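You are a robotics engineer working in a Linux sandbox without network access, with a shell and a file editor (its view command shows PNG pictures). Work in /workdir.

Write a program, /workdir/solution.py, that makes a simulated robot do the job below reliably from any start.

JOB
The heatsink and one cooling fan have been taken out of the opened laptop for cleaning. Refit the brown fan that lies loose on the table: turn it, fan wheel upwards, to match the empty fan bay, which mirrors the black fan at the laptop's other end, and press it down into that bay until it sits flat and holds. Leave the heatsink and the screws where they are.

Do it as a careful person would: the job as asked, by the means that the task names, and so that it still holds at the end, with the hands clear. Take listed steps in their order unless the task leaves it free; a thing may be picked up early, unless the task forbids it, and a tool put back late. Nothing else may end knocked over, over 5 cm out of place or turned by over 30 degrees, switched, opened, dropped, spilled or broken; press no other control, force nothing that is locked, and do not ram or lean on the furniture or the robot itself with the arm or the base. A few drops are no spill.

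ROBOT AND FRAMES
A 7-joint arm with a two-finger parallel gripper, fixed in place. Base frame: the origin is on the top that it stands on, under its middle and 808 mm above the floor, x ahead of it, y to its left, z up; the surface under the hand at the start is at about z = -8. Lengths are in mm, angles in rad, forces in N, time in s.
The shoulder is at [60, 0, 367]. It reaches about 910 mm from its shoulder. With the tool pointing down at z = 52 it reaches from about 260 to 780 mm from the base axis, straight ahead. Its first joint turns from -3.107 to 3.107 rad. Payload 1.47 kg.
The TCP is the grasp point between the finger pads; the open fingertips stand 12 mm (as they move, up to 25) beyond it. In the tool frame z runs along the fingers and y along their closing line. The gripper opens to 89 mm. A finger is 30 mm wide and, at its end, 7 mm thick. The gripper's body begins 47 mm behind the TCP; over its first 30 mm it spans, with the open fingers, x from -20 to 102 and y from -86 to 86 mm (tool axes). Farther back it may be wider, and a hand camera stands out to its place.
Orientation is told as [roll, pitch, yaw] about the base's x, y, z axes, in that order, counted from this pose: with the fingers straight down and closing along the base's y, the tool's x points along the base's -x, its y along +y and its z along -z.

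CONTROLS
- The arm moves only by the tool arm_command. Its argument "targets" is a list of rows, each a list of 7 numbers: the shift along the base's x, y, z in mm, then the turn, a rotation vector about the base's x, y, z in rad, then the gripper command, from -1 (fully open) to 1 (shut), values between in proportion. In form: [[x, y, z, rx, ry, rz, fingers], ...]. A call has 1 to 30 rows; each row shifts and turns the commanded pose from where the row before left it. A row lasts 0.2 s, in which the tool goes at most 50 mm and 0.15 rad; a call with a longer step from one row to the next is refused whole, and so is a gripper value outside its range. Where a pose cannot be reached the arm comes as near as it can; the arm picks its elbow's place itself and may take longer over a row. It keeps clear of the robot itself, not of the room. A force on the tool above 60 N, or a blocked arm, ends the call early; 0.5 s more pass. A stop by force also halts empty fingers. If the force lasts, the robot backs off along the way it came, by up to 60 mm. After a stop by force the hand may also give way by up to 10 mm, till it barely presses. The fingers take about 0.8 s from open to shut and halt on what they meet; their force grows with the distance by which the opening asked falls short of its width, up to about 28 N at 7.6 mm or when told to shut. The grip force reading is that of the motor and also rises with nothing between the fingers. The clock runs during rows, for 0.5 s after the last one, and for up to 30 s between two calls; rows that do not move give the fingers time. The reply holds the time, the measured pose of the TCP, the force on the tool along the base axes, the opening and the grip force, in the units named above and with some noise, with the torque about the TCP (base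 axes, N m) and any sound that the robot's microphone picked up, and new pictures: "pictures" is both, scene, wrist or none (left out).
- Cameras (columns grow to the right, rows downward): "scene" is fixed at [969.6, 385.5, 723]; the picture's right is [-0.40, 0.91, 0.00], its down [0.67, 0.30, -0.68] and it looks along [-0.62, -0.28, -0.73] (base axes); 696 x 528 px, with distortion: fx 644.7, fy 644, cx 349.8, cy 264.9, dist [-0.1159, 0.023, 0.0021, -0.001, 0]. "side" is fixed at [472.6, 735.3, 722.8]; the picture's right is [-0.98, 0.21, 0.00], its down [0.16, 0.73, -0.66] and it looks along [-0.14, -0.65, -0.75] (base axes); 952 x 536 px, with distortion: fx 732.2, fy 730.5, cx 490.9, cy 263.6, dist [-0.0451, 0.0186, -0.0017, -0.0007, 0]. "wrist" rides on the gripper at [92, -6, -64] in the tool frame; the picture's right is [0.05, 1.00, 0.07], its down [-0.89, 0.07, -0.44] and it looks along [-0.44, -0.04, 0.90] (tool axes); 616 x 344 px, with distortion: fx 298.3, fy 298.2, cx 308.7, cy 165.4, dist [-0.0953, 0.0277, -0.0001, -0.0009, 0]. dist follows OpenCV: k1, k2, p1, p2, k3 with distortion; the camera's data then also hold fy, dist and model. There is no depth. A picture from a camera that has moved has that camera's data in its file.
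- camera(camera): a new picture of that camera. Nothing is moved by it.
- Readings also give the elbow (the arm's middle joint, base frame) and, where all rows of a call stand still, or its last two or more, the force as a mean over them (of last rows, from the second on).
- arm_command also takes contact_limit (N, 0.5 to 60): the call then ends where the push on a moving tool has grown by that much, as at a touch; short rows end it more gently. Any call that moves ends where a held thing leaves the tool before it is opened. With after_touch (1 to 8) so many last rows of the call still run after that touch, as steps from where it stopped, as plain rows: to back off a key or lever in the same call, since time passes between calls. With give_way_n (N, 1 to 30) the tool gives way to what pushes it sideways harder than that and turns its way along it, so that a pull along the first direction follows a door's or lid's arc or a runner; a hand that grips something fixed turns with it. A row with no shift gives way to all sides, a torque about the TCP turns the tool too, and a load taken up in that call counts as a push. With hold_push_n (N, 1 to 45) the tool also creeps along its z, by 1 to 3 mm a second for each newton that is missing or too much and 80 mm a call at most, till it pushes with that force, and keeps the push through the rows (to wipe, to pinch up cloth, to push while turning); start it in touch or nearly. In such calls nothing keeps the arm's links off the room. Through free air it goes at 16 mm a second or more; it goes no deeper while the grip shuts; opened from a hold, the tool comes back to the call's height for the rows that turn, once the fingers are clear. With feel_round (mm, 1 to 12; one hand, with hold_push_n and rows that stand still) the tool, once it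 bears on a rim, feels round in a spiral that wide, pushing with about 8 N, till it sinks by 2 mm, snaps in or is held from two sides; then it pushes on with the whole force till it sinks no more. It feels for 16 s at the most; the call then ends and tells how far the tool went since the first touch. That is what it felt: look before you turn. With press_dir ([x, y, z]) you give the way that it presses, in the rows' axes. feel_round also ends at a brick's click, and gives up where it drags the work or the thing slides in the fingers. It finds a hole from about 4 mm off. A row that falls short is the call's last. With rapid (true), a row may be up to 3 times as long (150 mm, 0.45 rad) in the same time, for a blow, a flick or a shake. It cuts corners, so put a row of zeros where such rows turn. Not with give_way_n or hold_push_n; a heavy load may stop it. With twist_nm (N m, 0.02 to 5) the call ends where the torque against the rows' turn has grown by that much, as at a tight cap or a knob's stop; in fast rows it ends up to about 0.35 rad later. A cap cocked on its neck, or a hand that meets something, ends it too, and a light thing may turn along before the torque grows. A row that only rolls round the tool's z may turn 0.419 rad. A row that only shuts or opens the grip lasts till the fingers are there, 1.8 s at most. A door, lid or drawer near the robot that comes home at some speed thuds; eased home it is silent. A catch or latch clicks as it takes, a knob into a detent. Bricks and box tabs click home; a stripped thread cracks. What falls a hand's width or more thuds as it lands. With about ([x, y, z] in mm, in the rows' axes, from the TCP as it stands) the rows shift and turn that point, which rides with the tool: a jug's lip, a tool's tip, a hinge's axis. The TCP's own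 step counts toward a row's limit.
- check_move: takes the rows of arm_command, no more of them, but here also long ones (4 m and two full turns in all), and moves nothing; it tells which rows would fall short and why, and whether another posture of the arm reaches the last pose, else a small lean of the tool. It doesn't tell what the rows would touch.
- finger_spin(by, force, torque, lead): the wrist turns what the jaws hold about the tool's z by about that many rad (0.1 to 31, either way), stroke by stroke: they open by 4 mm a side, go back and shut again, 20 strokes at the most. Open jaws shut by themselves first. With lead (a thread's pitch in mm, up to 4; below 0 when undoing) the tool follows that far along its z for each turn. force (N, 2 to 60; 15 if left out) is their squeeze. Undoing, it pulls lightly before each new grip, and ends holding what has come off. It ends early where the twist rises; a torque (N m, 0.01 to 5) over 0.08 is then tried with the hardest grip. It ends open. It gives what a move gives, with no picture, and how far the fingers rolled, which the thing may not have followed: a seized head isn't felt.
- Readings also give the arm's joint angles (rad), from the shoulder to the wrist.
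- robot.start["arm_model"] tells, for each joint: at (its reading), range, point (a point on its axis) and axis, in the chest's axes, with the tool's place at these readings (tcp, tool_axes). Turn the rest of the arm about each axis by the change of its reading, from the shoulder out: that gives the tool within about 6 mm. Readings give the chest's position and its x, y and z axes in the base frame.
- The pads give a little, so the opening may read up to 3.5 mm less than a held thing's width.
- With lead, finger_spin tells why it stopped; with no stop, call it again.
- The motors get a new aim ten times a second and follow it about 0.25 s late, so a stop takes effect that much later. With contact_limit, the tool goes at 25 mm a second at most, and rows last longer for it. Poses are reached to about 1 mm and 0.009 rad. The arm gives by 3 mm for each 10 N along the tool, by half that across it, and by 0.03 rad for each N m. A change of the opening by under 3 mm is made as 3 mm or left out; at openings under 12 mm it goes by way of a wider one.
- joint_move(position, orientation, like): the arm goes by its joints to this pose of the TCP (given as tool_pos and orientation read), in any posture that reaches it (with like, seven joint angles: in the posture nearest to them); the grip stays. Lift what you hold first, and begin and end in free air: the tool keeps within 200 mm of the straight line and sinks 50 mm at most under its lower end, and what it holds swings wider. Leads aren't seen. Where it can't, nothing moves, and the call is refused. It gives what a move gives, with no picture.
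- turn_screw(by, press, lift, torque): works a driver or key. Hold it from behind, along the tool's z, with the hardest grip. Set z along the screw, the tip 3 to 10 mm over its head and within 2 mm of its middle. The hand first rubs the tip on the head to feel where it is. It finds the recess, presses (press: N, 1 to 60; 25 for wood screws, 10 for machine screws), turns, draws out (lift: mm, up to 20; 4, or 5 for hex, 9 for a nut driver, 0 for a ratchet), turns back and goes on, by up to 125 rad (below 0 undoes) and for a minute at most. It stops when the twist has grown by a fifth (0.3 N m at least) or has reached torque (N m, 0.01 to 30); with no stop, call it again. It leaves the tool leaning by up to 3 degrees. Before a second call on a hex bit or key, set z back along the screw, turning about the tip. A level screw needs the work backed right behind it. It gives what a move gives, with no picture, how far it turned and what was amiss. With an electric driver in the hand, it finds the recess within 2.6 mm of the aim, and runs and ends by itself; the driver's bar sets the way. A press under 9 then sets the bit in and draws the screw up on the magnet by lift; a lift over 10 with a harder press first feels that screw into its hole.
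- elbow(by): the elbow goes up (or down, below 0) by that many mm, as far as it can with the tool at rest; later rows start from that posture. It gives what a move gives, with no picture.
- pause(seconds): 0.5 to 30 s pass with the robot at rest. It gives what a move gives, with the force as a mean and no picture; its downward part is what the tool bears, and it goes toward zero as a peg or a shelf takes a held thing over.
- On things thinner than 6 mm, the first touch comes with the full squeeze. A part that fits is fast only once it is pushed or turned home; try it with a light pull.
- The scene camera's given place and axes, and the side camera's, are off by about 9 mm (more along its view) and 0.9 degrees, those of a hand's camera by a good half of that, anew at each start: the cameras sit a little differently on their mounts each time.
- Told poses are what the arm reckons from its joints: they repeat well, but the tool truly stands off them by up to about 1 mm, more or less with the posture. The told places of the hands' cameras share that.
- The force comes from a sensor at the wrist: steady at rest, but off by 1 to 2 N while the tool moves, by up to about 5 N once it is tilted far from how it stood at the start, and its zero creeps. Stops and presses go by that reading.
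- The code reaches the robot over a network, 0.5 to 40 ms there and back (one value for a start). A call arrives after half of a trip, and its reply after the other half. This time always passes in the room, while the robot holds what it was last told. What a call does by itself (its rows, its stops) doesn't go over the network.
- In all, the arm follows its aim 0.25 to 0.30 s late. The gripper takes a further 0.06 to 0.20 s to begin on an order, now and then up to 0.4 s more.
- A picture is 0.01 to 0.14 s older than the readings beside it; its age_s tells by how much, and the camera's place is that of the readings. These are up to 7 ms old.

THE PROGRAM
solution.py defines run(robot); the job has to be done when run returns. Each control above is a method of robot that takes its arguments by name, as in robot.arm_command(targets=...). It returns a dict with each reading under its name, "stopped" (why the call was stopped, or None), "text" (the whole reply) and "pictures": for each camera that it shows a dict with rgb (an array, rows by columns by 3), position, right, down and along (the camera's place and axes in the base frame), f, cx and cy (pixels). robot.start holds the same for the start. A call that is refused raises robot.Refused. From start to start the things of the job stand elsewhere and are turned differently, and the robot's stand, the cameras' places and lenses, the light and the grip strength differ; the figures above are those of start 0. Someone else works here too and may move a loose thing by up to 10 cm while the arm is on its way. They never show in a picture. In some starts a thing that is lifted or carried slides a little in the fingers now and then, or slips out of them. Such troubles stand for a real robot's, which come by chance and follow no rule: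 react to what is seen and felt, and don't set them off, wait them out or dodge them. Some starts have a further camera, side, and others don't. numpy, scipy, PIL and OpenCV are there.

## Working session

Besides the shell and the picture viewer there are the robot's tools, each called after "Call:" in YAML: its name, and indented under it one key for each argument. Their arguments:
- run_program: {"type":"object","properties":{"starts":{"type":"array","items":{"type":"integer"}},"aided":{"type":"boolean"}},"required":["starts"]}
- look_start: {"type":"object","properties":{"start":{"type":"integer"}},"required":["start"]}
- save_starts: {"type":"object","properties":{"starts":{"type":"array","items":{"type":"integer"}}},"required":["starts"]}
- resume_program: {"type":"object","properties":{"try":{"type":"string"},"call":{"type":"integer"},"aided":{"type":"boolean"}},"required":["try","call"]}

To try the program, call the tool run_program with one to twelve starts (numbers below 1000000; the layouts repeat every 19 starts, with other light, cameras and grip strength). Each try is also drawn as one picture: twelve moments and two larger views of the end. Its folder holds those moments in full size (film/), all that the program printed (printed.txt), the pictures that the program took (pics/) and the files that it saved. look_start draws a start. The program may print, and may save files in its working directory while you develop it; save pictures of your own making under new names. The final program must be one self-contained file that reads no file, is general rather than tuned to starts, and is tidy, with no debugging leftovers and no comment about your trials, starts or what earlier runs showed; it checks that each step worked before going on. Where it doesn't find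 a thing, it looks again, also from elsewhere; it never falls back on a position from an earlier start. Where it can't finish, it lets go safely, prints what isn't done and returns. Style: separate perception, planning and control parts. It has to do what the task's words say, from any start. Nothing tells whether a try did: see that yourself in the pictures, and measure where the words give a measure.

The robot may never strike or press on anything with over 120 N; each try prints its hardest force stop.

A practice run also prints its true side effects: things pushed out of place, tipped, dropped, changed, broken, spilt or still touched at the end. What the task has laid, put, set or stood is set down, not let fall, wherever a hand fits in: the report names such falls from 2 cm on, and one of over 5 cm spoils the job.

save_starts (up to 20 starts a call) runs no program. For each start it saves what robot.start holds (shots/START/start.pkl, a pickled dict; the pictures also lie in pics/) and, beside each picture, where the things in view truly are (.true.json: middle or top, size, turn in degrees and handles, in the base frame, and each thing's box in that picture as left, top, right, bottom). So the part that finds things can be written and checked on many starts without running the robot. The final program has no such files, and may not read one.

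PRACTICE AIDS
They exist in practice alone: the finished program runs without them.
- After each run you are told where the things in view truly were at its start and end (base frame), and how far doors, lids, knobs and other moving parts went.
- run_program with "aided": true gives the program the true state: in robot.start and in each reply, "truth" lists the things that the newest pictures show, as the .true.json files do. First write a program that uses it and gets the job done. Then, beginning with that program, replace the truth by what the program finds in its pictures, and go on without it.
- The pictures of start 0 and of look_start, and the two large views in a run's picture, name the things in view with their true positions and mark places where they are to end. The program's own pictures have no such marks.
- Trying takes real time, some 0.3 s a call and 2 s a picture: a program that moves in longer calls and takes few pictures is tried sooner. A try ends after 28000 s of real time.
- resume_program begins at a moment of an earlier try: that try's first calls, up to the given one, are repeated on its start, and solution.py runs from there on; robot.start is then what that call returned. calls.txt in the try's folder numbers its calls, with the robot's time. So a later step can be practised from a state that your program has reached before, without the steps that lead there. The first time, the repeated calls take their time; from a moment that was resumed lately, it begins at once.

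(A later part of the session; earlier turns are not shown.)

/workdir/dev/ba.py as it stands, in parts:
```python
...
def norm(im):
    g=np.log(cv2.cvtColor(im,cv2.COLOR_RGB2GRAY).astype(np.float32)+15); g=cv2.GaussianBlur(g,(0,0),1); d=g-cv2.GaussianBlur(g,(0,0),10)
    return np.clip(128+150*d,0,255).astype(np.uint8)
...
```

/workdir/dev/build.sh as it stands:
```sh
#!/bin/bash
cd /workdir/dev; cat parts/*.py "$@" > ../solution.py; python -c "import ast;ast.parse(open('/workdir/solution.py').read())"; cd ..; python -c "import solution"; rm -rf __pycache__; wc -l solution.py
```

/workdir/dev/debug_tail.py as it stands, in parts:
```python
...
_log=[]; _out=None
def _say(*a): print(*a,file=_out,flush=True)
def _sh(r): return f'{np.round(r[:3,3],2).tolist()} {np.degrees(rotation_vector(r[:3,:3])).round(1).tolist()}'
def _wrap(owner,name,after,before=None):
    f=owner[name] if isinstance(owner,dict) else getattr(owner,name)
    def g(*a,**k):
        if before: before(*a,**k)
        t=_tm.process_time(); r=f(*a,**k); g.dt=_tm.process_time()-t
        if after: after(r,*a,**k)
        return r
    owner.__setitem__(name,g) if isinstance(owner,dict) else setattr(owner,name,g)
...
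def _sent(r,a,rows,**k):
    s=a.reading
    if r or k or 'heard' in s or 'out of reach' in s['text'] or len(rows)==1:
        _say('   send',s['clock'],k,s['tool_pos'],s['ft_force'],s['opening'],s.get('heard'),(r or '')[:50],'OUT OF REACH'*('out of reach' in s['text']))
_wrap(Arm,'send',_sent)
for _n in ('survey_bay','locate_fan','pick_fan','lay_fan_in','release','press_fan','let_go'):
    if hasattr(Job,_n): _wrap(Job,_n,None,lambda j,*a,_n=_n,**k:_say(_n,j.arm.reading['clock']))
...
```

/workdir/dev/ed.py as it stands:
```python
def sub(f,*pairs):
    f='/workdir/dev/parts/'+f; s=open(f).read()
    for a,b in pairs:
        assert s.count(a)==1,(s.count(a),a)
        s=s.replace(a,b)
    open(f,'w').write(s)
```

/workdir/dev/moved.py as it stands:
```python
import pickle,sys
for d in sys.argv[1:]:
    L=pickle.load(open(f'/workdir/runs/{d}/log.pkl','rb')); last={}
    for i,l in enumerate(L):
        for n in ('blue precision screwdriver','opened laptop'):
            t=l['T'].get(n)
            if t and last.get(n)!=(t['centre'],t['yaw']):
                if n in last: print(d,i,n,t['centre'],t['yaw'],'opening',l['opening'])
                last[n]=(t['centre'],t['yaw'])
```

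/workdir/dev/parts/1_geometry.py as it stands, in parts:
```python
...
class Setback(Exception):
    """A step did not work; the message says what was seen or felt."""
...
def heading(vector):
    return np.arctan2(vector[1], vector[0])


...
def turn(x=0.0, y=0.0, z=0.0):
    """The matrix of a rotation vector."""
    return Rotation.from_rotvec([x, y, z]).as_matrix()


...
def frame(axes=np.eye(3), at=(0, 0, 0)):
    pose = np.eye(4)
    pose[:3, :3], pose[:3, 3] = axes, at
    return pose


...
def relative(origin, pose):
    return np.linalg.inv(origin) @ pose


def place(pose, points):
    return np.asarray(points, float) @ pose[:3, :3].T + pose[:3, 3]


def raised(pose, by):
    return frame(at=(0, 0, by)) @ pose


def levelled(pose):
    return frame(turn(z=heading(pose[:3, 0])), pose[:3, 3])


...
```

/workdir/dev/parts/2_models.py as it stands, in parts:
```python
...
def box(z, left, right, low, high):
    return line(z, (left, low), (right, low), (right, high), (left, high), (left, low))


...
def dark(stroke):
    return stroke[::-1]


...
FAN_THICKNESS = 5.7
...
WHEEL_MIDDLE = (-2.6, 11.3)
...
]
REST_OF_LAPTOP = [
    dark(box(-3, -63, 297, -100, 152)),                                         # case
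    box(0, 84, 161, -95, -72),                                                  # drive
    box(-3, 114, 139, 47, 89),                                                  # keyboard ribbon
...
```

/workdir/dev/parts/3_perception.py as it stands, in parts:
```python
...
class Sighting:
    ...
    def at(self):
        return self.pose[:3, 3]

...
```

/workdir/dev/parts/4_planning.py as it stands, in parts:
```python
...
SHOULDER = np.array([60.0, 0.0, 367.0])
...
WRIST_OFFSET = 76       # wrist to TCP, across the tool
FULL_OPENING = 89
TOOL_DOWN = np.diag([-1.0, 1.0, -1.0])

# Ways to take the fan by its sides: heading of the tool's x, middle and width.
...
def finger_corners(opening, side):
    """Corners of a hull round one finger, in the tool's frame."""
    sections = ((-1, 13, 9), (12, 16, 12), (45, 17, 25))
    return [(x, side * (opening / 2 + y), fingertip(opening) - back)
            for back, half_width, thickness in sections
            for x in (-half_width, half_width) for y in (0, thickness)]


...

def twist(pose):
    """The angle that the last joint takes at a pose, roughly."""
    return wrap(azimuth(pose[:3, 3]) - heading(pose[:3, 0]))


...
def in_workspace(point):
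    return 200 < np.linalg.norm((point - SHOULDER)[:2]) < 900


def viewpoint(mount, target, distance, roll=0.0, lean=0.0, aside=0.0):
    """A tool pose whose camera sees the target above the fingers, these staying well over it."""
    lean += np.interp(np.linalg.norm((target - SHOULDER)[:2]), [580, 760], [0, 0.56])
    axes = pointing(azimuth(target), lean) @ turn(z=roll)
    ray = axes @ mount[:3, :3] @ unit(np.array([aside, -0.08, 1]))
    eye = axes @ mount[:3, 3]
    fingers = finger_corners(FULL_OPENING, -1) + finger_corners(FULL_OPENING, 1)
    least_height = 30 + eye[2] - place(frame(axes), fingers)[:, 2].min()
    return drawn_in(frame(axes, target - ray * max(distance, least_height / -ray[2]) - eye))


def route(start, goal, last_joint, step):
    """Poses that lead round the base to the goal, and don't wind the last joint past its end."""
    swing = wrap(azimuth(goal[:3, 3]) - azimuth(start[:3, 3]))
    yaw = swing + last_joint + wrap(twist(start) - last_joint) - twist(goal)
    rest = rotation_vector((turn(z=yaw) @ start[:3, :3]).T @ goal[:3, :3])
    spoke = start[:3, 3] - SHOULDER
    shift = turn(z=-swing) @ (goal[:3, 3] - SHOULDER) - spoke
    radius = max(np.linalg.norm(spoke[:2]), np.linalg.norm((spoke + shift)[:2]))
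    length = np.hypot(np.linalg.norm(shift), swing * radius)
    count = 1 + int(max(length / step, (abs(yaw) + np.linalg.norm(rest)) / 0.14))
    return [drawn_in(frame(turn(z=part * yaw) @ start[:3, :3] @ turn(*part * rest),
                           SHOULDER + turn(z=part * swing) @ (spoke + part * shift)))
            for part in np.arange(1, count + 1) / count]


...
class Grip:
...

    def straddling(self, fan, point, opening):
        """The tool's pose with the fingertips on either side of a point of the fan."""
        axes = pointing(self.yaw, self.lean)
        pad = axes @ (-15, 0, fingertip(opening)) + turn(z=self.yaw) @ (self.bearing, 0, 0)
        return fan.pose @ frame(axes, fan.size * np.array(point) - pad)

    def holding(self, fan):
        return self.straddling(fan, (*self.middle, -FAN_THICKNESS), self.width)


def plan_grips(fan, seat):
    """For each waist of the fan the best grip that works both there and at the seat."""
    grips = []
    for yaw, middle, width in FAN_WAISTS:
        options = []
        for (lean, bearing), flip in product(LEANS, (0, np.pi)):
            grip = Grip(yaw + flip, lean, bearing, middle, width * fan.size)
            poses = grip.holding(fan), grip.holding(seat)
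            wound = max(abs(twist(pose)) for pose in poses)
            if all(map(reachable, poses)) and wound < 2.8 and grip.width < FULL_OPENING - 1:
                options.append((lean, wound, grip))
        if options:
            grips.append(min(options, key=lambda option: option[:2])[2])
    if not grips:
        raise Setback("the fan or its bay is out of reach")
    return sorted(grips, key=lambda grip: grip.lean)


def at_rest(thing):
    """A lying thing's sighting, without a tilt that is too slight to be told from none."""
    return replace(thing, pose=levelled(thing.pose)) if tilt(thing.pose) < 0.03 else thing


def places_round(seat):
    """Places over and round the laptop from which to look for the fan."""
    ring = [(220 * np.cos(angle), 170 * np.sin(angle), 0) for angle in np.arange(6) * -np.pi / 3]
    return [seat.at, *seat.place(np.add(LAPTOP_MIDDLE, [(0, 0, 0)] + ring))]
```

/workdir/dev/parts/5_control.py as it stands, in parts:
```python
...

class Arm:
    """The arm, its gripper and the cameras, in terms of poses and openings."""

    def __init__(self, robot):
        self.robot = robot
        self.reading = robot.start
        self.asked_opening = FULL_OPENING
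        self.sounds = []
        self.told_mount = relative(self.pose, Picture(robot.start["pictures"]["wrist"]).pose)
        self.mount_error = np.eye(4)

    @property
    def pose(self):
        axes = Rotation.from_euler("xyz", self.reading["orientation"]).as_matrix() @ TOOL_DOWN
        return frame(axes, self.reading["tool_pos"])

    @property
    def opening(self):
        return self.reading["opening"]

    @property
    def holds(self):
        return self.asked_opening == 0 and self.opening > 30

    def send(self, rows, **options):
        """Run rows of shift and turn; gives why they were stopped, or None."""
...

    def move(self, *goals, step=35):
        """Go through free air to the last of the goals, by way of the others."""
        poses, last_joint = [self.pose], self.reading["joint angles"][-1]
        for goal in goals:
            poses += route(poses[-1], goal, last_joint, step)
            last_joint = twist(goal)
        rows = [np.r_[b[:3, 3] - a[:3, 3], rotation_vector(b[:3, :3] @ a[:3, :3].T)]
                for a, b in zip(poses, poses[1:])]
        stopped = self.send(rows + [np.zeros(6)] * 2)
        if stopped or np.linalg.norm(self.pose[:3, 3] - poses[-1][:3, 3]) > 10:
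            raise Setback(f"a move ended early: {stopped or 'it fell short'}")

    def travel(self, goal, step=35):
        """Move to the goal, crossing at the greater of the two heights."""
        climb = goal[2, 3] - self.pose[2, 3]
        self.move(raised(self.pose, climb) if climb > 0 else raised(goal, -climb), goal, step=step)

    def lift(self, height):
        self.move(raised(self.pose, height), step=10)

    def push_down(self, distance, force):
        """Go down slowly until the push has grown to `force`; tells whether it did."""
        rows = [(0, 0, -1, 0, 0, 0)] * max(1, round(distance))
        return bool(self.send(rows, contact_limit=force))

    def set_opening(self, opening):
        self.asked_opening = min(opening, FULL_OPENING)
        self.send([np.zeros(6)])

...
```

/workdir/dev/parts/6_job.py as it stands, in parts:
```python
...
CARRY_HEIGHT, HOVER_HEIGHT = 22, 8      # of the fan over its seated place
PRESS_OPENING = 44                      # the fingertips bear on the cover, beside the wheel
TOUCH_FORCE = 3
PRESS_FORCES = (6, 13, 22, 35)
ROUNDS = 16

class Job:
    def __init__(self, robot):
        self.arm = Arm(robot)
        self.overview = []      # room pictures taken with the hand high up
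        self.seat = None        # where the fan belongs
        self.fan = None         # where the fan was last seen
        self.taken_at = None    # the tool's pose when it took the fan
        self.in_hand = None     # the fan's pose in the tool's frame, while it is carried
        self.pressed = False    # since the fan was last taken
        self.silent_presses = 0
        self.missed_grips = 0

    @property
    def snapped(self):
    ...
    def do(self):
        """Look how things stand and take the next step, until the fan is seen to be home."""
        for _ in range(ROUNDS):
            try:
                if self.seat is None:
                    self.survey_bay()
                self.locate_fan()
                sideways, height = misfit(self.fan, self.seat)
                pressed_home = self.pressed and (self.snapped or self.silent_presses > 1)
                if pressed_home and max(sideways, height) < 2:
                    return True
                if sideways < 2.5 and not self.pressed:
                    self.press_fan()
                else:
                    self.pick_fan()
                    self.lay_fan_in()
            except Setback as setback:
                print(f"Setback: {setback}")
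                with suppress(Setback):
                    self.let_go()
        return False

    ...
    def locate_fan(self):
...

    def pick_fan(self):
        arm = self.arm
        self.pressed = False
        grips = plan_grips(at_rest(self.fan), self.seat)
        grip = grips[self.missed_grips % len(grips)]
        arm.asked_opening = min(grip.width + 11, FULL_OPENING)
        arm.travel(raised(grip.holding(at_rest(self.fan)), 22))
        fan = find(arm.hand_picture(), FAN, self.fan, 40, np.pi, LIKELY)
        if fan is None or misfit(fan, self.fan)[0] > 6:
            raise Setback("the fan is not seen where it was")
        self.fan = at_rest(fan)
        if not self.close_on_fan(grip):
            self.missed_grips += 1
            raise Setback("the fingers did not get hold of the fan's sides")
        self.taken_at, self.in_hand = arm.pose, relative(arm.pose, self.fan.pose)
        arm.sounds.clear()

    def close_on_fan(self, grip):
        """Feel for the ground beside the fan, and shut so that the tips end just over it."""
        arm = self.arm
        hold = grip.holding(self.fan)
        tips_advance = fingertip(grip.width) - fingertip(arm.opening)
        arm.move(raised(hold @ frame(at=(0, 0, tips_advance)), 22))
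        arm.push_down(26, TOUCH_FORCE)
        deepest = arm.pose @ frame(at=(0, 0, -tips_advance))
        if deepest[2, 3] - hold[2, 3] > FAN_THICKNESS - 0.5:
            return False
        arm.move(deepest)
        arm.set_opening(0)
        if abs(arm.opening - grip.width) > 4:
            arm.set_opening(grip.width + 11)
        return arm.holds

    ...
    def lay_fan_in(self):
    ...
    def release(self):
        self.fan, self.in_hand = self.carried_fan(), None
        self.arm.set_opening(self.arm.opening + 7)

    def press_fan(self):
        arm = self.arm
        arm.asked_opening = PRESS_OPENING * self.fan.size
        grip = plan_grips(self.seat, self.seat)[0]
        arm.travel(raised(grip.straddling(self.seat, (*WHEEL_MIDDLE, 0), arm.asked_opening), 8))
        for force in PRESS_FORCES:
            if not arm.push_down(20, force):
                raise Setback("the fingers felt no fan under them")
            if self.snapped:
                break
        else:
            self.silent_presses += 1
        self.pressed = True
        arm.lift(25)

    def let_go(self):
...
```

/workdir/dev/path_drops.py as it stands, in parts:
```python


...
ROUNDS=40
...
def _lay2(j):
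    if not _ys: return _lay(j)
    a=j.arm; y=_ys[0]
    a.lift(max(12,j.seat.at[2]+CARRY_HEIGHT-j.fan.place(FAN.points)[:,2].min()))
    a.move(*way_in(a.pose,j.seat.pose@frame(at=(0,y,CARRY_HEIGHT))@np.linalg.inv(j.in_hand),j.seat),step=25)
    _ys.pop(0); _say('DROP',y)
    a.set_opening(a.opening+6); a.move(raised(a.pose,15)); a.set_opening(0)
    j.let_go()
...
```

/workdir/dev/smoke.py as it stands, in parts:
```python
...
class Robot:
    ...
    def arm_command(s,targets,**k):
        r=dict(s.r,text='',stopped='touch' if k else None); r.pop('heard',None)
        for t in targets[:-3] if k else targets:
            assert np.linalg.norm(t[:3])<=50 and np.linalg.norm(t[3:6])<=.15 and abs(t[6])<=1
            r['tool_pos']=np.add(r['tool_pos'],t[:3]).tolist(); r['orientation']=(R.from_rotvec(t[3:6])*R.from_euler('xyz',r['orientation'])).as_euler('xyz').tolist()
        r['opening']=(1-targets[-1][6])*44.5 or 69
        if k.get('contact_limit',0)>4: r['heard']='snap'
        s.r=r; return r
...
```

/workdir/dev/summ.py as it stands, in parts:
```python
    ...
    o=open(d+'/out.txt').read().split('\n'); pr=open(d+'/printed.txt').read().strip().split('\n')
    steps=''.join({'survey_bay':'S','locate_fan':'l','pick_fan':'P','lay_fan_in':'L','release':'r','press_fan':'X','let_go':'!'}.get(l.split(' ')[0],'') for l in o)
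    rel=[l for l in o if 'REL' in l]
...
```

View /workdir/runs/019_start13/film.png

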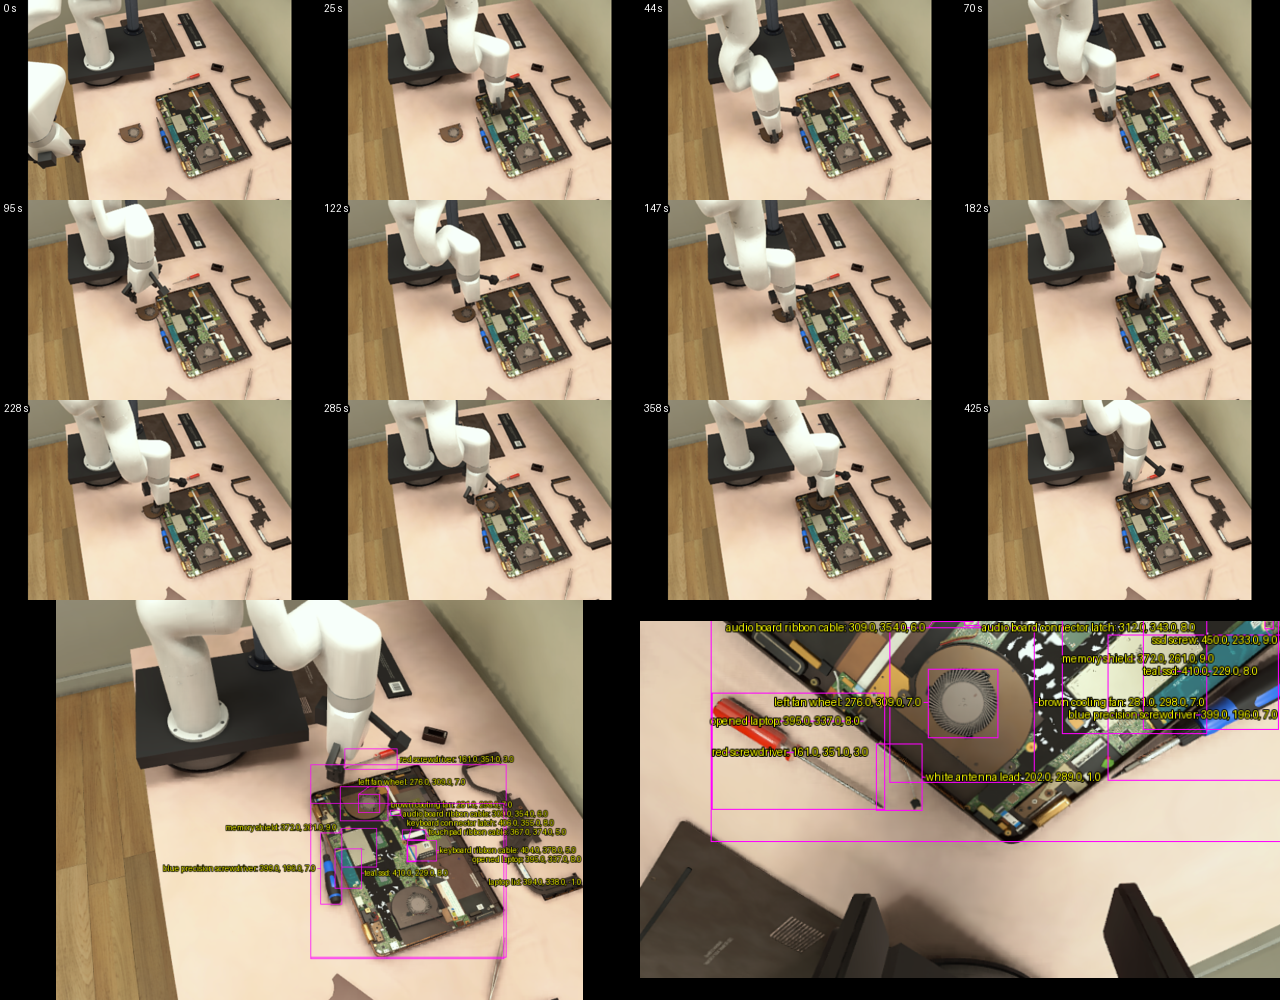

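```bash
cd /workdir/dev; cp -r parts parts_v016; python - <<'E'
from ed import sub
sub('2_models.py',
('''REST_OF_LAPTOP = [
    dark(box(-3, -63, 297, -100, 152)),                                         # case
''','''CASE_X, CASE_Y = (-63, 297), (-100, 152)
REST_OF_LAPTOP = [
    dark(box(-3, *CASE_X, *CASE_Y)),
'''))
sub('4_planning.py',
('''FULL_OPENING = 89
''','''FULL_OPENING = 89
PRESS_OPENING = 44      # the fingertips bear on the fan's cover, beside the wheel
'''),
('''    lean += np.interp(np.linalg.norm((target - SHOULDER)[:2]), [580, 760], [0, 0.56])
''','''    lean += np.interp(reach_to(target), [260, 360, 580, 760], [-0.25, 0, 0, 0.56])
'''),
('''def twist(pose):
''','''def reach_to(point):
    return np.linalg.norm((point - SHOULDER)[:2])


def twist(pose):
'''),
('''    return 200 < np.linalg.norm((point - SHOULDER)[:2]) < 900
''','''    return 170 < reach_to(point) < 900
'''),
('''    radius = max(np.linalg.norm(spoke[:2]), np.linalg.norm((spoke + shift)[:2]))
''','''    radius = max(reach_to(start[:3, 3]), reach_to(goal[:3, 3]))
'''),
('''    def straddling(self, fan, point, opening):
''','''    @property
    def wide_opening(self):
        return min(self.width + 11, FULL_OPENING)

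    def straddling(self, fan, point, opening):
'''),
('''    if not grips:
        raise Setback("the fan or its bay is out of reach")
    return sorted(grips, key=lambda grip: grip.lean)
''','''    return sorted(grips, key=lambda grip: grip.lean)


def pressing(fan):
    """The tool's pose with the fingertips on the fan's cover."""
    grips = plan_grips(fan, fan)
    if not grips:
        raise Setback("the fan is out of reach")
    return grips[0].straddling(fan, (*WHEEL_MIDDLE, 0), PRESS_OPENING * fan.size)


def on_table(fan, seat):
    return fan.at[2] < seat.at[2] - FAN_THICKNESS / 2


def beyond_case(points, seat):
    """The ways from the laptop's wall out to the points; zero for points over the laptop."""
    local = place(np.linalg.inv(seat.pose), points)[..., :2]
    inside = np.clip(local, *seat.size * np.transpose([CASE_X, CASE_Y]))
    return (local - inside) @ levelled(seat.pose)[:3, :2].T


def has_room(grip, fan, seat):
    """Whether the fingers get down beside the fan without meeting the laptop's wall."""
    tips = [corner for side in (-1, 1) for corner in finger_corners(grip.wide_opening, side)[:8]]
    outside = beyond_case(place(grip.holding(fan), tips), seat).any(axis=1)
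    return outside.all() or not on_table(fan, seat)


def clearer_place(fan, seat):
    """A pose a little nearer to lying a hand's width from the laptop, turned as in the bay."""
    outward = beyond_case(fan.at, seat)
    shift = np.clip(100 - np.linalg.norm(outward), -25, 25)
    yaw = np.clip(heading(relative(fan.pose, seat.pose)[:3, 0]), -0.6, 0.6)
    return frame(turn(z=yaw) @ fan.pose[:3, :3], fan.at + turn(z=heading(outward)) @ (shift, 0, 0))
'''))
sub('5_control.py',
('''        return self.asked_opening == 0 and self.opening > 30
''','''        return self.opening > self.asked_opening + SQUEEZE / 2
'''),
('''class Arm:
''','''SQUEEZE = 12    # by which the opening asked falls short of a thing's width, for the full grip


class Arm:
'''),
('''    def move(self, *goals, step=35):
        """Go through free air to the last of the goals, by way of the others."""
''','''    def move(self, *goals, step=35, **options):
        """Go to the last of the goals, by way of the others."""
'''),
('''self.send(rows + [np.zeros(6)] * 2)''','''self.send(rows + [np.zeros(6)] * 2, **options)'''),
('''    def set_opening(self, opening):
''','''    def slide(self, goal, force):
        """Go slowly to the goal while pushing down."""
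        self.move(goal, step=2, hold_push_n=force, press_dir=[0, 0, -1])

    def set_opening(self, opening):
'''))
sub('6_job.py',
('''PRESS_OPENING = 44                      # the fingertips bear on the cover, beside the wheel
TOUCH_FORCE = 3
''','''TOUCH_FORCE, SLIDE_FORCE = 3, 4
'''),
('ROUNDS = 16','ROUNDS = 20'),
('''        self.missed_grips = 0

''','''        self.missed_grips = 0   # since the fan was last taken or slid

'''),
('''                else:
                    self.pick_fan()
                    self.lay_fan_in()
''','''                elif grip := self.choose_grip():
                    self.pick_fan(grip)
                    self.lay_fan_in()
                else:
                    self.slide_fan_clear()
'''),
('''    def pick_fan(self):
        arm = self.arm
        self.pressed = False
        grips = plan_grips(at_rest(self.fan), self.seat)
        grip = grips[self.missed_grips % len(grips)]
        arm.asked_opening = min(grip.width + 11, FULL_OPENING)
''','''    def choose_grip(self):
        """The grip to try next, or None if the fan has to be moved first."""
        fan = at_rest(self.fan)
        grips = [grip for grip in plan_grips(fan, self.seat) if has_room(grip, fan, self.seat)]
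        if not grips or (on_table(fan, self.seat) and self.missed_grips > 1):
            return None
        return grips[self.missed_grips % len(grips)]

    def pick_fan(self, grip):
        arm = self.arm
        self.pressed = False
        arm.asked_opening = grip.wide_opening
'''),
('''        arm.sounds.clear()
''','''        self.missed_grips = 0
        arm.sounds.clear()
'''),
('''        arm.set_opening(0)
        if abs(arm.opening - grip.width) > 4:
            arm.set_opening(grip.width + 11)
''','''        arm.set_opening(grip.width - SQUEEZE)
        if abs(arm.opening - grip.width) > 4:
            arm.set_opening(grip.wide_opening)
'''),
('''    def press_fan(self):
        arm = self.arm
        arm.asked_opening = PRESS_OPENING * self.fan.size
        grip = plan_grips(self.seat, self.seat)[0]
        arm.travel(raised(grip.straddling(self.seat, (*WHEEL_MIDDLE, 0), arm.asked_opening), 8))
        for force in PRESS_FORCES:
            if not arm.push_down(20, force):
                raise Setback("the fingers felt no fan under them")
            if self.snapped:
                break
        else:
            self.silent_presses += 1
        self.pressed = True
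        arm.lift(25)
''','''    def stand_over_cover(self, fan):
        self.arm.asked_opening = PRESS_OPENING * fan.size
        self.arm.travel(raised(pressing(fan), 8))

    def push_on_cover(self, force):
        if not self.arm.push_down(20, force):
            raise Setback("the fingers felt no fan under them")

    def press_fan(self):
        self.stand_over_cover(self.seat)
        for force in PRESS_FORCES:
            self.push_on_cover(force)
            if self.snapped:
                break
        else:
            self.silent_presses += 1
        self.pressed = True
        self.arm.lift(25)

    def slide_fan_clear(self):
        """Draw the fan over the table, under the fingertips, to where it can be taken."""
        arm, fan = self.arm, at_rest(self.fan)
        if not on_table(fan, self.seat):
            raise Setback("no grip reaches both the fan and its bay")
        self.missed_grips = 0
        self.stand_over_cover(fan)
        self.push_on_cover(TOUCH_FORCE)
        arm.slide(clearer_place(fan, self.seat) @ relative(fan.pose, arm.pose), SLIDE_FORCE)
        arm.lift(25)
'''))
E
sed -i "s/'press_fan','let_go')/'press_fan','let_go','slide_fan_clear')/; s/s\['opening'\],s.get('heard')/s['opening'],s['gripper_force'],s.get('heard')/; s/(r or '')\[:50\]/(r or '')[:80]/" debug_tail.py
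sed -i "s/'let_go':'!'/'let_go':'!','slide_fan_clear':'~'/" summ.py
sed -i "s/r\['opening'\]=(1-targets\[-1\]\[6\])\*44.5 or 69/r['opening']=(1-targets[-1][6])*44.5; r['opening']=69 if 50<r['opening']<65 else r['opening']/" smoke.py
sed -i 's/^_ys=.*/_ys=[-162,-156,-151,-146,-146,-141,-137,-122,-108,-80,-46,-15]/; s/a.set_opening(a.opening+6); a.move(raised(a.pose,15)); a.set_opening(0)/a.set_opening(a.opening+6)/' path_drops.py
./build.sh debug_tail.py; python smoke.py; python --version; ./build.sh debug_tail.py path_drops.py
```

```text
967 solution.py
The brown fan has snapped into its bay and sits flat.
Python 3.13.15
985 solution.py
```

Call:
run_program:
  starts: [9,13,8]
  aided: true

```text
start 9: the program ran to its end; ended at 406 s after 246 calls; force stops 0; side effects: none; picture: runs/021_start9/film.png
truly, at the start (base frame, mm): opened laptop middle [271.0, 585.0, 6.0], turned -91.0 degrees; red antenna lead middle [252.0, 445.0, 10.0], turned to -0.0 degrees (shut 0.0, open 150.0); black cooling fan middle [246.0, 478.0, 6.0], turned -91.0 degrees; right fan wheel middle [254.0, 471.0, 6.0], turned to -0.0 degrees (shut 0.0, open 360.0); plastic pry card middle [207.0, 325.0, -5.0], turned 116.0 degrees; usb board connector latch middle [286.0, 505.0, 6.0], turned to -0.0 degrees (shut 0.0, open 90.0); usb board ribbon cable middle [303.0, 504.0, 4.0], turned to -0.0 degrees (shut 0.0, open 50.0); steel tweezers middle [351.0, 324.0, -1.0], turned -76.0 degrees; tweezers leg middle [341.0, 315.0, -1.0], turned to -0.0 degrees (shut 0.0, open 3.0); ssd screw middle [161.0, 543.0, 7.0], turned -91.0 degrees; sensor ribbon cable middle [299.0, 535.0, 4.0], turned to -0.0 degrees (shut 0.0, open 50.0); heatsink screw middle [140.0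, 250.0, 0.0], turned -66.0 degrees; backlight ribbon cable middle [299.0, 545.0, 4.0], turned to -0.0 degrees (shut 0.0, open 50.0); screw dish middle [163.0, 233.0, 3.0], turned -66.0 degrees; heatsink screw middle [138.0, 233.0, 0.0], turned -66.0 degrees; keyboard connector latch middle [288.0, 571.0, 6.0], turned to -0.0 degrees (shut 0.0, open 90.0)
truly, at the end (base frame, mm): opened laptop middle [271.0, 585.0, 6.0], turned -91.0 degrees; memory shield middle [198.0, 617.0, 7.0], turned -91.0 degrees; audio board connector latch middle [288.0, 666.0, 6.0], turned to -0.0 degrees (shut 0.0, open 90.0); brown cooling fan middle [247.0, 703.0, 6.0], turned -91.0 degrees; left fan wheel middle [259.0, 706.0, 6.0], turned to 0.4 degrees (shut 0.0, open 360.0); touchpad connector latch middle [288.0, 609.0, 6.0], turned to -0.0 degrees (shut 0.0, open 90.0); audio board ribbon cable middle [299.0, 668.0, 4.0], turned to -0.0 degrees (shut 0.0, open 50.0); touchpad ribbon cable middle [311.0, 608.0, 4.0], turned to 0.0 degrees (shut 0.0, open 50.0); laptop lid middle [273.0, 585.0, -3.0], turned to -0.0 degrees (shut 0.0, open 135.0); keyboard connector latch middle [288.0, 571.0, 6.0], turned to -0.0 degrees (shut 0.0, open 90.0); teal ssd middle [162.0, 583.0, 7.0], turned -91.0 degrees; keyboard ribbon cable middle [311.0, 570.0, 4.0], turned to 0.0 degrees (shut 0.0, open 50.0); backlight connector latch middle [288.0, 546.0, 6.0], turned to -0.0 degrees (shut 0.0, open 90.0); backlight ribbon cable middle [299.0, 545.0, 4.0], turned to 0.0 degrees (shut 0.0, open 50.0); sensor connector latch middle [287.0, 535.0, 6.0], turned to -0.0 degrees (shut 0.0, open 90.0); ssd screw middle [161.0, 544.0, 7.0], turned -91.0 degrees
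truly, parts that move: red antenna lead turns from 0 (shut) to 150 (open) degrees: -0 at the start, -0 to -0 on the way, -0 at the end; right fan wheel turns from 0 (shut) to 360 (open) degrees: -0 at the start, -0 to -0 on the way, -0 at the end; usb board connector latch turns from 0 (shut) to 90 (open) degrees: -0 at the start, -0 to -0 on the way, -0 at the end; usb board ribbon cable turns from 0 (shut) to 50 (open) degrees: -0 at the start, -0 to -0 on the way, 0 at the end; tweezers leg turns from 0 (shut) to 3 (open) degrees: -0 at the start, -0 to -0 on the way, -0 at the end; sensor ribbon cable turns from 0 (shut) to 50 (open) degrees: -0 at the start, -0 to -0 on the way, 0 at the end; backlight ribbon cable turns from 0 (shut) to 50 (open) degrees: -0 at the start, -0 to -0 on the way, 0 at the end; keyboard connector latch turns from 0 (shut) to 90 (open) degrees: -0 at the start, -0 to -0 on the way, -0 at the end
Setback: a move ended early: stopped in row 6: the held thing left the tool; the commanded pose is now the measured one
The brown fan has snapped into its bay and sits flat.

start 13: the program ran to its end; ended at 421 s after 236 calls; force stops 0; side effects: none; picture: runs/021_start13/film.png
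truly, at the start (base frame, mm): opened laptop middle [394.0, 337.0, 8.0], turned 6.0 degrees; brown cooling fan middle [372.0, 73.0, -1.0], turned 4.0 degrees; left fan wheel middle [369.0, 85.0, -1.0], turned to 0.0 degrees (shut 0.0, open 360.0); blue precision screwdriver middle [398.0, 190.0, 7.0], turned 95.0 degrees; plastic pry card middle [640.0, 169.0, -3.0], turned 33.0 degrees; teal ssd middle [409.0, 229.0, 8.0], turned 6.0 degrees
truly, at the end (base frame, mm): opened laptop middle [394.0, 336.0, 8.0], turned 7.0 degrees; brown cooling fan middle [280.0, 296.0, 7.0], turned 7.0 degrees; laptop power button middle [226.0, 220.0, 8.0], slid to -0.0 (shut 0.0, open 1.0); left fan wheel middle [276.0, 308.0, 7.0], turned to -9.3 degrees (shut 0.0, open 360.0); white antenna lead middle [202.0, 287.0, 1.0], turned to 0.0 degrees (shut 0.0, open 150.0); audio board connector latch middle [311.0, 342.0, 8.0], turned to -0.0 degrees (shut 0.0, open 90.0); audio board ribbon cable middle [308.0, 353.0, 6.0], turned to -0.0 degrees (shut 0.0, open 50.0); memory shield middle [371.0, 259.0, 9.0], turned 7.0 degrees; teal ssd middle [410.0, 228.0, 8.0], turned 7.0 degrees; touchpad ribbon cable middle [366.0, 373.0, 5.0], turned to -0.0 degrees (shut 0.0, open 50.0); laptop lid middle [394.0, 337.0, -1.0], turned to -0.0 degrees (shut 0.0, open 135.0); red screwdriver middle [161.0, 351.0, 3.0], turned -168.0 degrees; keyboard connector latch middle [405.0, 354.0, 8.0], turned to -0.0 degrees (shut 0.0, open 90.0); keyboard ribbon cable middle [403.0, 377.0, 5.0], turned to -0.0 degrees (shut 0.0, open 50.0); ssd screw middle [449.0, 232.0, 9.0], turned 7.0 degrees; blue precision screwdriver middle [416.0, 187.0, 7.0], turned 106.0 degrees
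truly, parts that move: left fan wheel turns from 0 (shut) to 360 (open) degrees: 0 at the start, -10.4 to 1.2 on the way, -9.3 at the end; audio board ribbon cable turns from 0 (shut) to 50 (open) degrees: -0 at the start, -0 to -0 on the way, -0 at the end; touchpad ribbon cable turns from 0 (shut) to 50 (open) degrees: -0 at the start, -0 to -0 on the way, -0 at the end; white antenna lead turns from 0 (shut) to 150 (open) degrees: 0 at the start, 0 to 0 on the way, 0 at the end; laptop power button slides from 0 (shut) to 1 (open) mm: -0 at the start, -0 to -0 on the way, -0 at the end; laptop lid turns from 0 (shut) to 135 (open) degrees: -0 at the start, -0 to -0 on the way, -0 at the end; keyboard connector latch turns from 0 (shut) to 90 (open) degrees: -0 at the start, -0 to -0 on the way, -0 at the end; keyboard ribbon cable turns from 0 (shut) to 50 (open) degrees: -0 at the start, -0 to -0 on the way, -0 at the end
Setback: the fingers did not get hold of the fan's sides
Setback: the fingers did not get hold of the fan's sides
Setback: the fingers did not get hold of the fan's sides
The brown fan has snapped into its bay and sits flat.

start 8: the program ran to its end; ended at 382 s after 235 calls; force stops 0; side effects: none; picture: runs/021_start8/film.png
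truly, at the start (base frame, mm): opened laptop middle [334.0, 640.0, 4.0], turned -93.0 degrees; plastic pry card middle [184.0, 431.0, -7.0], turned -67.0 degrees; blue precision screwdriver middle [190.0, 662.0, 3.0], turned -5.0 degrees; red antenna lead middle [310.0, 501.0, 8.0], turned to -0.0 degrees (shut 0.0, open 150.0); black cooling fan middle [305.0, 534.0, 4.0], turned -93.0 degrees; teal ssd middle [225.0, 642.0, 5.0], turned -93.0 degrees; right fan wheel middle [313.0, 527.0, 4.0], turned to -0.0 degrees (shut 0.0, open 360.0); usb board connector latch middle [347.0, 560.0, 4.0], turned to -0.0 degrees (shut 0.0, open 90.0); memory shield middle [262.0, 675.0, 5.0], turned -93.0 degrees; usb board ribbon cable middle [363.0, 559.0, 2.0], turned to -0.0 degrees (shut 0.0, open 50.0); screw dish middle [177.0, 274.0, 1.0], turned -91.0 degrees; left fan wheel middle [92.0, 708.0, -5.0], turned to 0.0 degrees (shut 0.0, open 360.0); sensor ribbon cable middle [361.0, 589.0, 2.0], turned to -0.0 degrees (shut 0.0, open 50.0); brown cooling fan middle [80.0, 707.0, -5.0], turned -95.0 degrees; backlight ribbon cable middle [361.0, 600.0, 2.0], turned to -0.0 degrees (shut 0.0, open 50.0); keyboard connector latch middle [350.0, 626.0, 4.0], turned to -0.0 degrees (shut 0.0, open 90.0)
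truly, at the end (base frame, mm): opened laptop middle [335.0, 640.0, 4.0], turned -93.0 degrees; memory shield middle [263.0, 675.0, 5.0], turned -93.0 degrees; brown cooling fan middle [314.0, 759.0, 4.0], turned -93.0 degrees; audio board connector latch middle [354.0, 721.0, 4.0], turned to -0.0 degrees (shut 0.0, open 90.0); left fan wheel middle [326.0, 761.0, 4.0], turned to 3.7 degrees (shut 0.0, open 360.0); audio board ribbon cable middle [365.0, 722.0, 2.0], turned to -0.0 degrees (shut 0.0, open 50.0); touchpad connector latch middle [352.0, 663.0, 4.0], turned to -0.0 degrees (shut 0.0, open 90.0); laptop lid middle [336.0, 640.0, -5.0], turned to -0.0 degrees (shut 0.0, open 135.0); touchpad ribbon cable middle [375.0, 662.0, 2.0], turned to -0.0 degrees (shut 0.0, open 50.0); keyboard connector latch middle [350.0, 626.0, 4.0], turned to -0.0 degrees (shut 0.0, open 90.0); teal ssd middle [225.0, 642.0, 5.0], turned -93.0 degrees; keyboard ribbon cable middle [374.0, 624.0, 2.0], turned to -0.0 degrees (shut 0.0, open 50.0); backlight connector latch middle [350.0, 600.0, 4.0], turned to -0.0 degrees (shut 0.0, open 90.0); laptop power button middle [248.0, 825.0, 5.0], slid to -0.0 (shut 0.0, open 1.0); backlight ribbon cable middle [361.0, 600.0, 2.0], turned to -0.0 degrees (shut 0.0, open 50.0); white antenna lead middle [317.0, 838.0, -3.0], turned to 0.0 degrees (shut 0.0, open 150.0)
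truly, parts that move: red antenna lead turns from 0 (shut) to 150 (open) degrees: -0 at the start, -0 to -0 on the way, -0 at the end; right fan wheel turns from 0 (shut) to 360 (open) degrees: -0 at the start, -0 to -0 on the way, -0 at the end; usb board connector latch turns from 0 (shut) to 90 (open) degrees: -0 at the start, -0 to -0 on the way, -0 at the end; usb board ribbon cable turns from 0 (shut) to 50 (open) degrees: -0 at the start, -0 to -0 on the way, 0 at the end; left fan wheel turns from 0 (shut) to 360 (open) degrees: 0 at the start, -0.1 to 3.8 on the way, 3.7 at the end; sensor ribbon cable turns from 0 (shut) to 50 (open) degrees: -0 at the start, -0 to -0 on the way, -0 at the end; backlight ribbon cable turns from 0 (shut) to 50 (open) degrees: -0 at the start, -0 to -0 on the way, -0 at the end; keyboard connector latch turns from 0 (shut) to 90 (open) degrees: -0 at the start, -0 to -0 on the way, -0 at the end
The brown fan has snapped into its bay and sits flat.
```

```bash
cd /workdir; grep -v "^   find\|grips\|locate" runs/021_start9/out.txt | cut -c1-125 | sed -n 5,40p; echo ====; grep -v "^   find\|grips\|locate" runs/021_start13/out.txt | cut -c1-105 | sed -n 5,62p; cd dev; python moved.py 021_start13
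```

```text
   TRUE ([5.0, 631.0, -3.0], -89.0, 0) [74.65, -240.57, -7.73] [0.1, 0.2, 2.0]
pick_fan 37.7
   send 46.4 {'contact_limit': 3} [8.4, 636.4, 11.1] [0.1, 0.4, 0.1] 88.8 0.0 None stopped in row 23: the force on the tool c
   send 48.8 {} [8.2, 635.5, 13.8] [0.4, 0.9, 1.5] 83.2 28.4 None  
DROP -162
   send 54.0 {} [87.5, 709.0, 43.7] [0.1, 0.5, -0.5] 88.8 0.1 None  
let_go 54.0
   TRUE ([82.0, 705.0, -3.0], -93.0, 0) [-0.62, -164.2, -8.54] [0.1, 0.3, -1.8]
pick_fan 58.4
   send 67.2 {'contact_limit': 3} [85.6, 709.6, 11.4] [0.1, 0.5, -0.1] 88.8 0.0 None stopped in row 23: the force on the tool
   send 69.4 {} [85.7, 708.5, 13.7] [-0.2, 0.5, 0.9] 83.2 27.6 None  
DROP -156
   send 73.7 {} [93.3, 708.3, 43.7] [0.4, 0.5, -0.3] 88.8 0.0 None  
let_go 73.7
   TRUE ([90.0, 705.0, -3.0], -92.0, 0) [-0.97, -155.92, -8.57] [0.1, 0.0, -1.0]
slide_fan_clear 78.1
   send 85.0 {'contact_limit': 3} [101.6, 708.0, 24.5] [0.0, 0.3, 0.4] 44.6 0.1 None stopped in row 10: the force on the tool
   send 88.5 {'hold_push_n': 4, 'press_dir': [0, 0, -1]} [77.4, 708.4, 24.4] [1.8, 0.3, 4.5] 44.6 0.3 None  
   TRUE ([69.0, 705.0, -3.0], -91.0, 0) [-0.37, -177.27, -8.11] [-0.1, 0.0, -0.5]
pick_fan 94.0
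   send 102.8 {'contact_limit': 3} [73.1, 709.2, 11.1] [0.2, 0.3, 0.7] 88.4 0.2 None stopped in row 24: the force on the tool
   send 105.1 {} [72.7, 708.3, 13.5] [0.4, 0.6, 0.1] 83.2 27.8 None  
DROP -151
   send 109.5 {} [98.6, 708.6, 43.8] [0.1, 0.7, -0.3] 88.8 0.0 None  
let_go 109.5
   TRUE ([96.0, 706.0, -3.0], -92.0, 0) [-1.47, -150.38, -8.57] [0.2, 0.2, -0.7]
slide_fan_clear 113.9
   send 120.8 {'contact_limit': 3} [107.6, 708.5, 24.5] [0.0, -0.1, 0.5] 44.6 0.2 None stopped in row 10: the force on the to
   send 124.3 {'hold_push_n': 4, 'press_dir': [0, 0, -1]} [82.9, 709.5, 24.2] [1.8, 0.1, 4.3] 44.6 0.5 None  
   TRUE ([74.0, 706.0, -3.0], -91.0, 0) [-0.69, -172.3, -8.53] [-0.1, 0.1, -0.2]
pick_fan 129.8
   send 138.6 {'contact_limit': 3} [77.3, 710.7, 11.1] [0.2, 0.6, 0.5] 88.8 0.0 None stopped in row 24: the force on the tool
   send 140.9 {} [77.0, 709.7, 13.6] [0.5, 0.8, 1.2] 83.2 27.7 None  
DROP -146
   send 145.3 {} [103.3, 708.6, 43.6] [0.2, 0.6, -0.4] 88.8 0.0 None  
let_go 145.3
====
   TRUE ([372.0, 73.0, -1.0], 4.0, 0) [66.31, -233.53, -8.35] [0.3, -0.7, -2.2]
pick_fan 39.7
   send 50.7 {'contact_limit': 3} [372.4, 79.1, 11.7] [-0.1, 0.3, 0.9] 81.1 0.0 None stopped in row 25: t
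   send 53.1 {} [372.5, 79.1, 15.5] [-0.2, 0.4, 2.6] 69.1 27.9 None  
DROP -162
   send 58.3 {} [297.8, 143.6, 46.3] [0.2, 0.1, -0.2] 75.1 0.0 None  
let_go 58.3
   TRUE ([298.0, 141.0, -1.0], 5.0, 0) [-0.01, -157.95, -8.89] [0.5, -0.8, -1.4]
pick_fan 64.5
   send 75.0 {'contact_limit': 3} [297.9, 146.2, 11.9] [-0.1, 0.6, 0.6] 80.8 0.1 None stopped in row 24: 
   send 77.4 {} [297.8, 146.4, 15.7] [0.7, 0.0, 1.4] 69.1 27.9 None  
DROP -156
   send 82.3 {} [297.2, 149.2, 46.5] [0.3, 0.2, -0.4] 75.1 0.1 None  
let_go 82.3
   TRUE ([294.0, 142.0, -1.0], 3.0, 0) [-3.33, -156.66, -8.86] [0.4, -0.7, -3.0]
pick_fan 88.5
   send 98.5 {'contact_limit': 3} [294.0, 148.7, 15.1] [-0.2, 0.8, 0.9] 81.1 0.9 None stopped in row 21: 
   send 101.0 {} [293.7, 147.6, 18.7] [-0.3, 0.4, 0.3] 69.1 28.2 None  
DROP -151
   send 106.0 {} [296.3, 153.7, 49.4] [0.0, 0.2, -0.4] 75.1 0.0 None  
let_go 106.0
   TRUE ([294.0, 148.0, -1.0], 4.0, 0) [-3.14, -150.0, -8.7] [0.5, -0.8, -2.4]
pick_fan 112.1
   send 122.3 {'contact_limit': 3} [294.1, 154.5, 14.6] [-0.6, 0.3, 1.1] 80.8 0.1 None stopped in row 22:
   send 124.6 {} [293.1, 153.4, 18.2] [-0.2, -0.1, -0.4] 69.1 27.8 None  
DROP -146
   send 129.0 {} [295.0, 157.8, 48.5] [-0.3, 0.2, -0.3] 75.1 0.1 None  
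let_go 129.0
   TRUE ([300.0, 121.0, -1.0], -7.0, 0) [-0.13, -178.47, -8.89] [0.5, -0.7, -13.3]
pick_fan 135.2
   send 145.4 {'contact_limit': 3} [301.4, 126.1, 11.9] [-0.3, -0.1, 0.1] 80.8 0.2 None stopped in row 24
   send 147.8 {} [301.0, 125.8, 15.9] [-0.2, 0.6, 0.3] 69.1 27.6 None  
DROP -146
   send 152.5 {} [296.7, 158.1, 47.2] [-0.6, 0.3, -0.3] 75.1 0.1 None  
let_go 152.5
   TRUE ([303.0, 140.0, -1.0], 20.0, 0) [4.86, -159.96, -8.63] [0.4, -0.7, 13.5]
pick_fan 158.7
   send 168.9 {'contact_limit': 3} [303.0, 145.5, 15.9] [-0.5, -0.1, 0.5] 80.8 0.1 None stopped in row 20
   send 172.1 {} [300.7, 145.7, 23.7] [-0.2, -0.4, 3.0] 55.2 0.0 None stopped in row 1: the held thing le
   send 173.3 {} [300.8, 146.1, 22.5] [-0.6, -0.1, -0.4] 80.0 0.1 None  
let_go 173.3
   TRUE ([301.0, 142.0, -1.0], 20.0, 0) [2.94, -157.58, -8.68] [0.4, -0.7, 13.6]
pick_fan 178.5
   send 189.4 {'contact_limit': 3} [299.0, 147.7, 12.0] [-0.6, -0.2, 0.6] 80.8 0.0 None stopped in row 24
   send 191.8 {} [299.1, 147.2, 16.0] [-0.1, 0.3, -0.5] 69.1 27.5 None  
DROP -141
   send 196.6 {} [295.0, 163.6, 46.1] [-0.3, 0.1, -0.5] 75.1 0.1 None  
let_go 196.6
   TRUE ([296.0, 157.0, 6.0], 4.0, 11) [-0.05, -141.87, -1.08] [11.7, -0.1, -2.5]
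pick_fan 202.7
   send 213.9 {'contact_limit': 3} [295.1, 160.3, 15.1] [-0.6, 0.5, 0.1] 80.8 0.0 None  
   send 216.3 {} [295.5, 159.1, 18.8] [0.2, 0.3, 0.0] 69.1 27.7 None  
DROP -137
   send 221.4 {} [294.5, 166.3, 41.6] [-0.4, 0.1, -0.3] 75.1 0.1 None  
let_go 221.4
   TRUE ([294.0, 161.0, 7.0], 5.0, 12) [-1.51, -138.34, -0.82] [12.2, -0.8, -1.3]
pick_fan 228.0
   send 239.2 {'contact_limit': 3} [294.0, 164.1, 15.5] [-0.3, 0.3, -0.2] 80.8 0.1 None  
021_start13 17 blue precision screwdriver [402.0, 184.0, 7.0] 107.0 opening 88.8
021_start13 19 blue precision screwdriver [403.0, 184.0, 7.0] 107.0 opening 88.8
021_start13 21 blue precision screwdriver [404.0, 184.0, 7.0] 107.0 opening 88.8
021_start13 25 blue precision screwdriver [415.0, 187.0, 7.0] 107.0 opening 88.8
021_start13 27 blue precision screwdriver [416.0, 187.0, 7.0] 106.0 opening 88.8
021_start13 41 opened laptop [394.0, 336.0, 8.0] 7.0 opening 88.8
```

```bash
cd /workdir/dev; cat > puts.py <<'E'


# ---------------- rehearsal: fan put in awkward places ----------------
ROUNDS=45
_acts=[]; _from=[]
_lay=Job.lay_fan_in
def _lay2(j):
    if not _from:
        _from.append(j.fan)
        near=reach_to(j.fan.at)<450
        _acts.extend([('rel',(-100,0),0),('rel',(-95,-30),0),('abs',(110,-181),0),('abs',(140,-180),1.5)] if near else [('abs',(110,-183),0),('abs',(70,-172),0),('abs',(60,-215),1.8),('abs',(60,-215),-3.0)])
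    if not _acts: return _lay(j)
    a=j.arm; kind,xy,spin=_acts[0]
    a.lift(12); old=j.fan
    at=place(_from[0].pose if kind=='rel' else j.seat.pose,(*xy,0)); at[2]=_from[0].at[2]+8
    a.travel(frame(_from[0].pose[:3,:3],at)@np.linalg.inv(j.in_hand),step=25); a.push_down(20,3); j.release()
    _acts.pop(0); _say('PUT',kind,xy,spin)
    a.lift(25)
    for i in range(round(abs(spin)/0.6)):
        j.locate_fan(); f=at_rest(j.fan); j.stand_over_cover(f); j.push_on_cover(3)
        a.slide(f.pose@frame(turn(z=0.6*np.sign(spin)))@relative(f.pose,a.pose),4); a.lift(25)
    _say('PUT done'); j.fan=old
Job.lay_fan_in=_lay2
def _tr(r,j,*a):
    t=_log[-1]['T'].get('brown cooling fan'); _say('   TRUE',t and (t['centre'],t['yaw'],t['tilt']),r and _sh(relative(j.seat.pose,j.fan.pose)))
_wrap(Job,'inspect_fan',_tr)
E
./build.sh debug_tail.py puts.py
```

```text
993 solution.py
```

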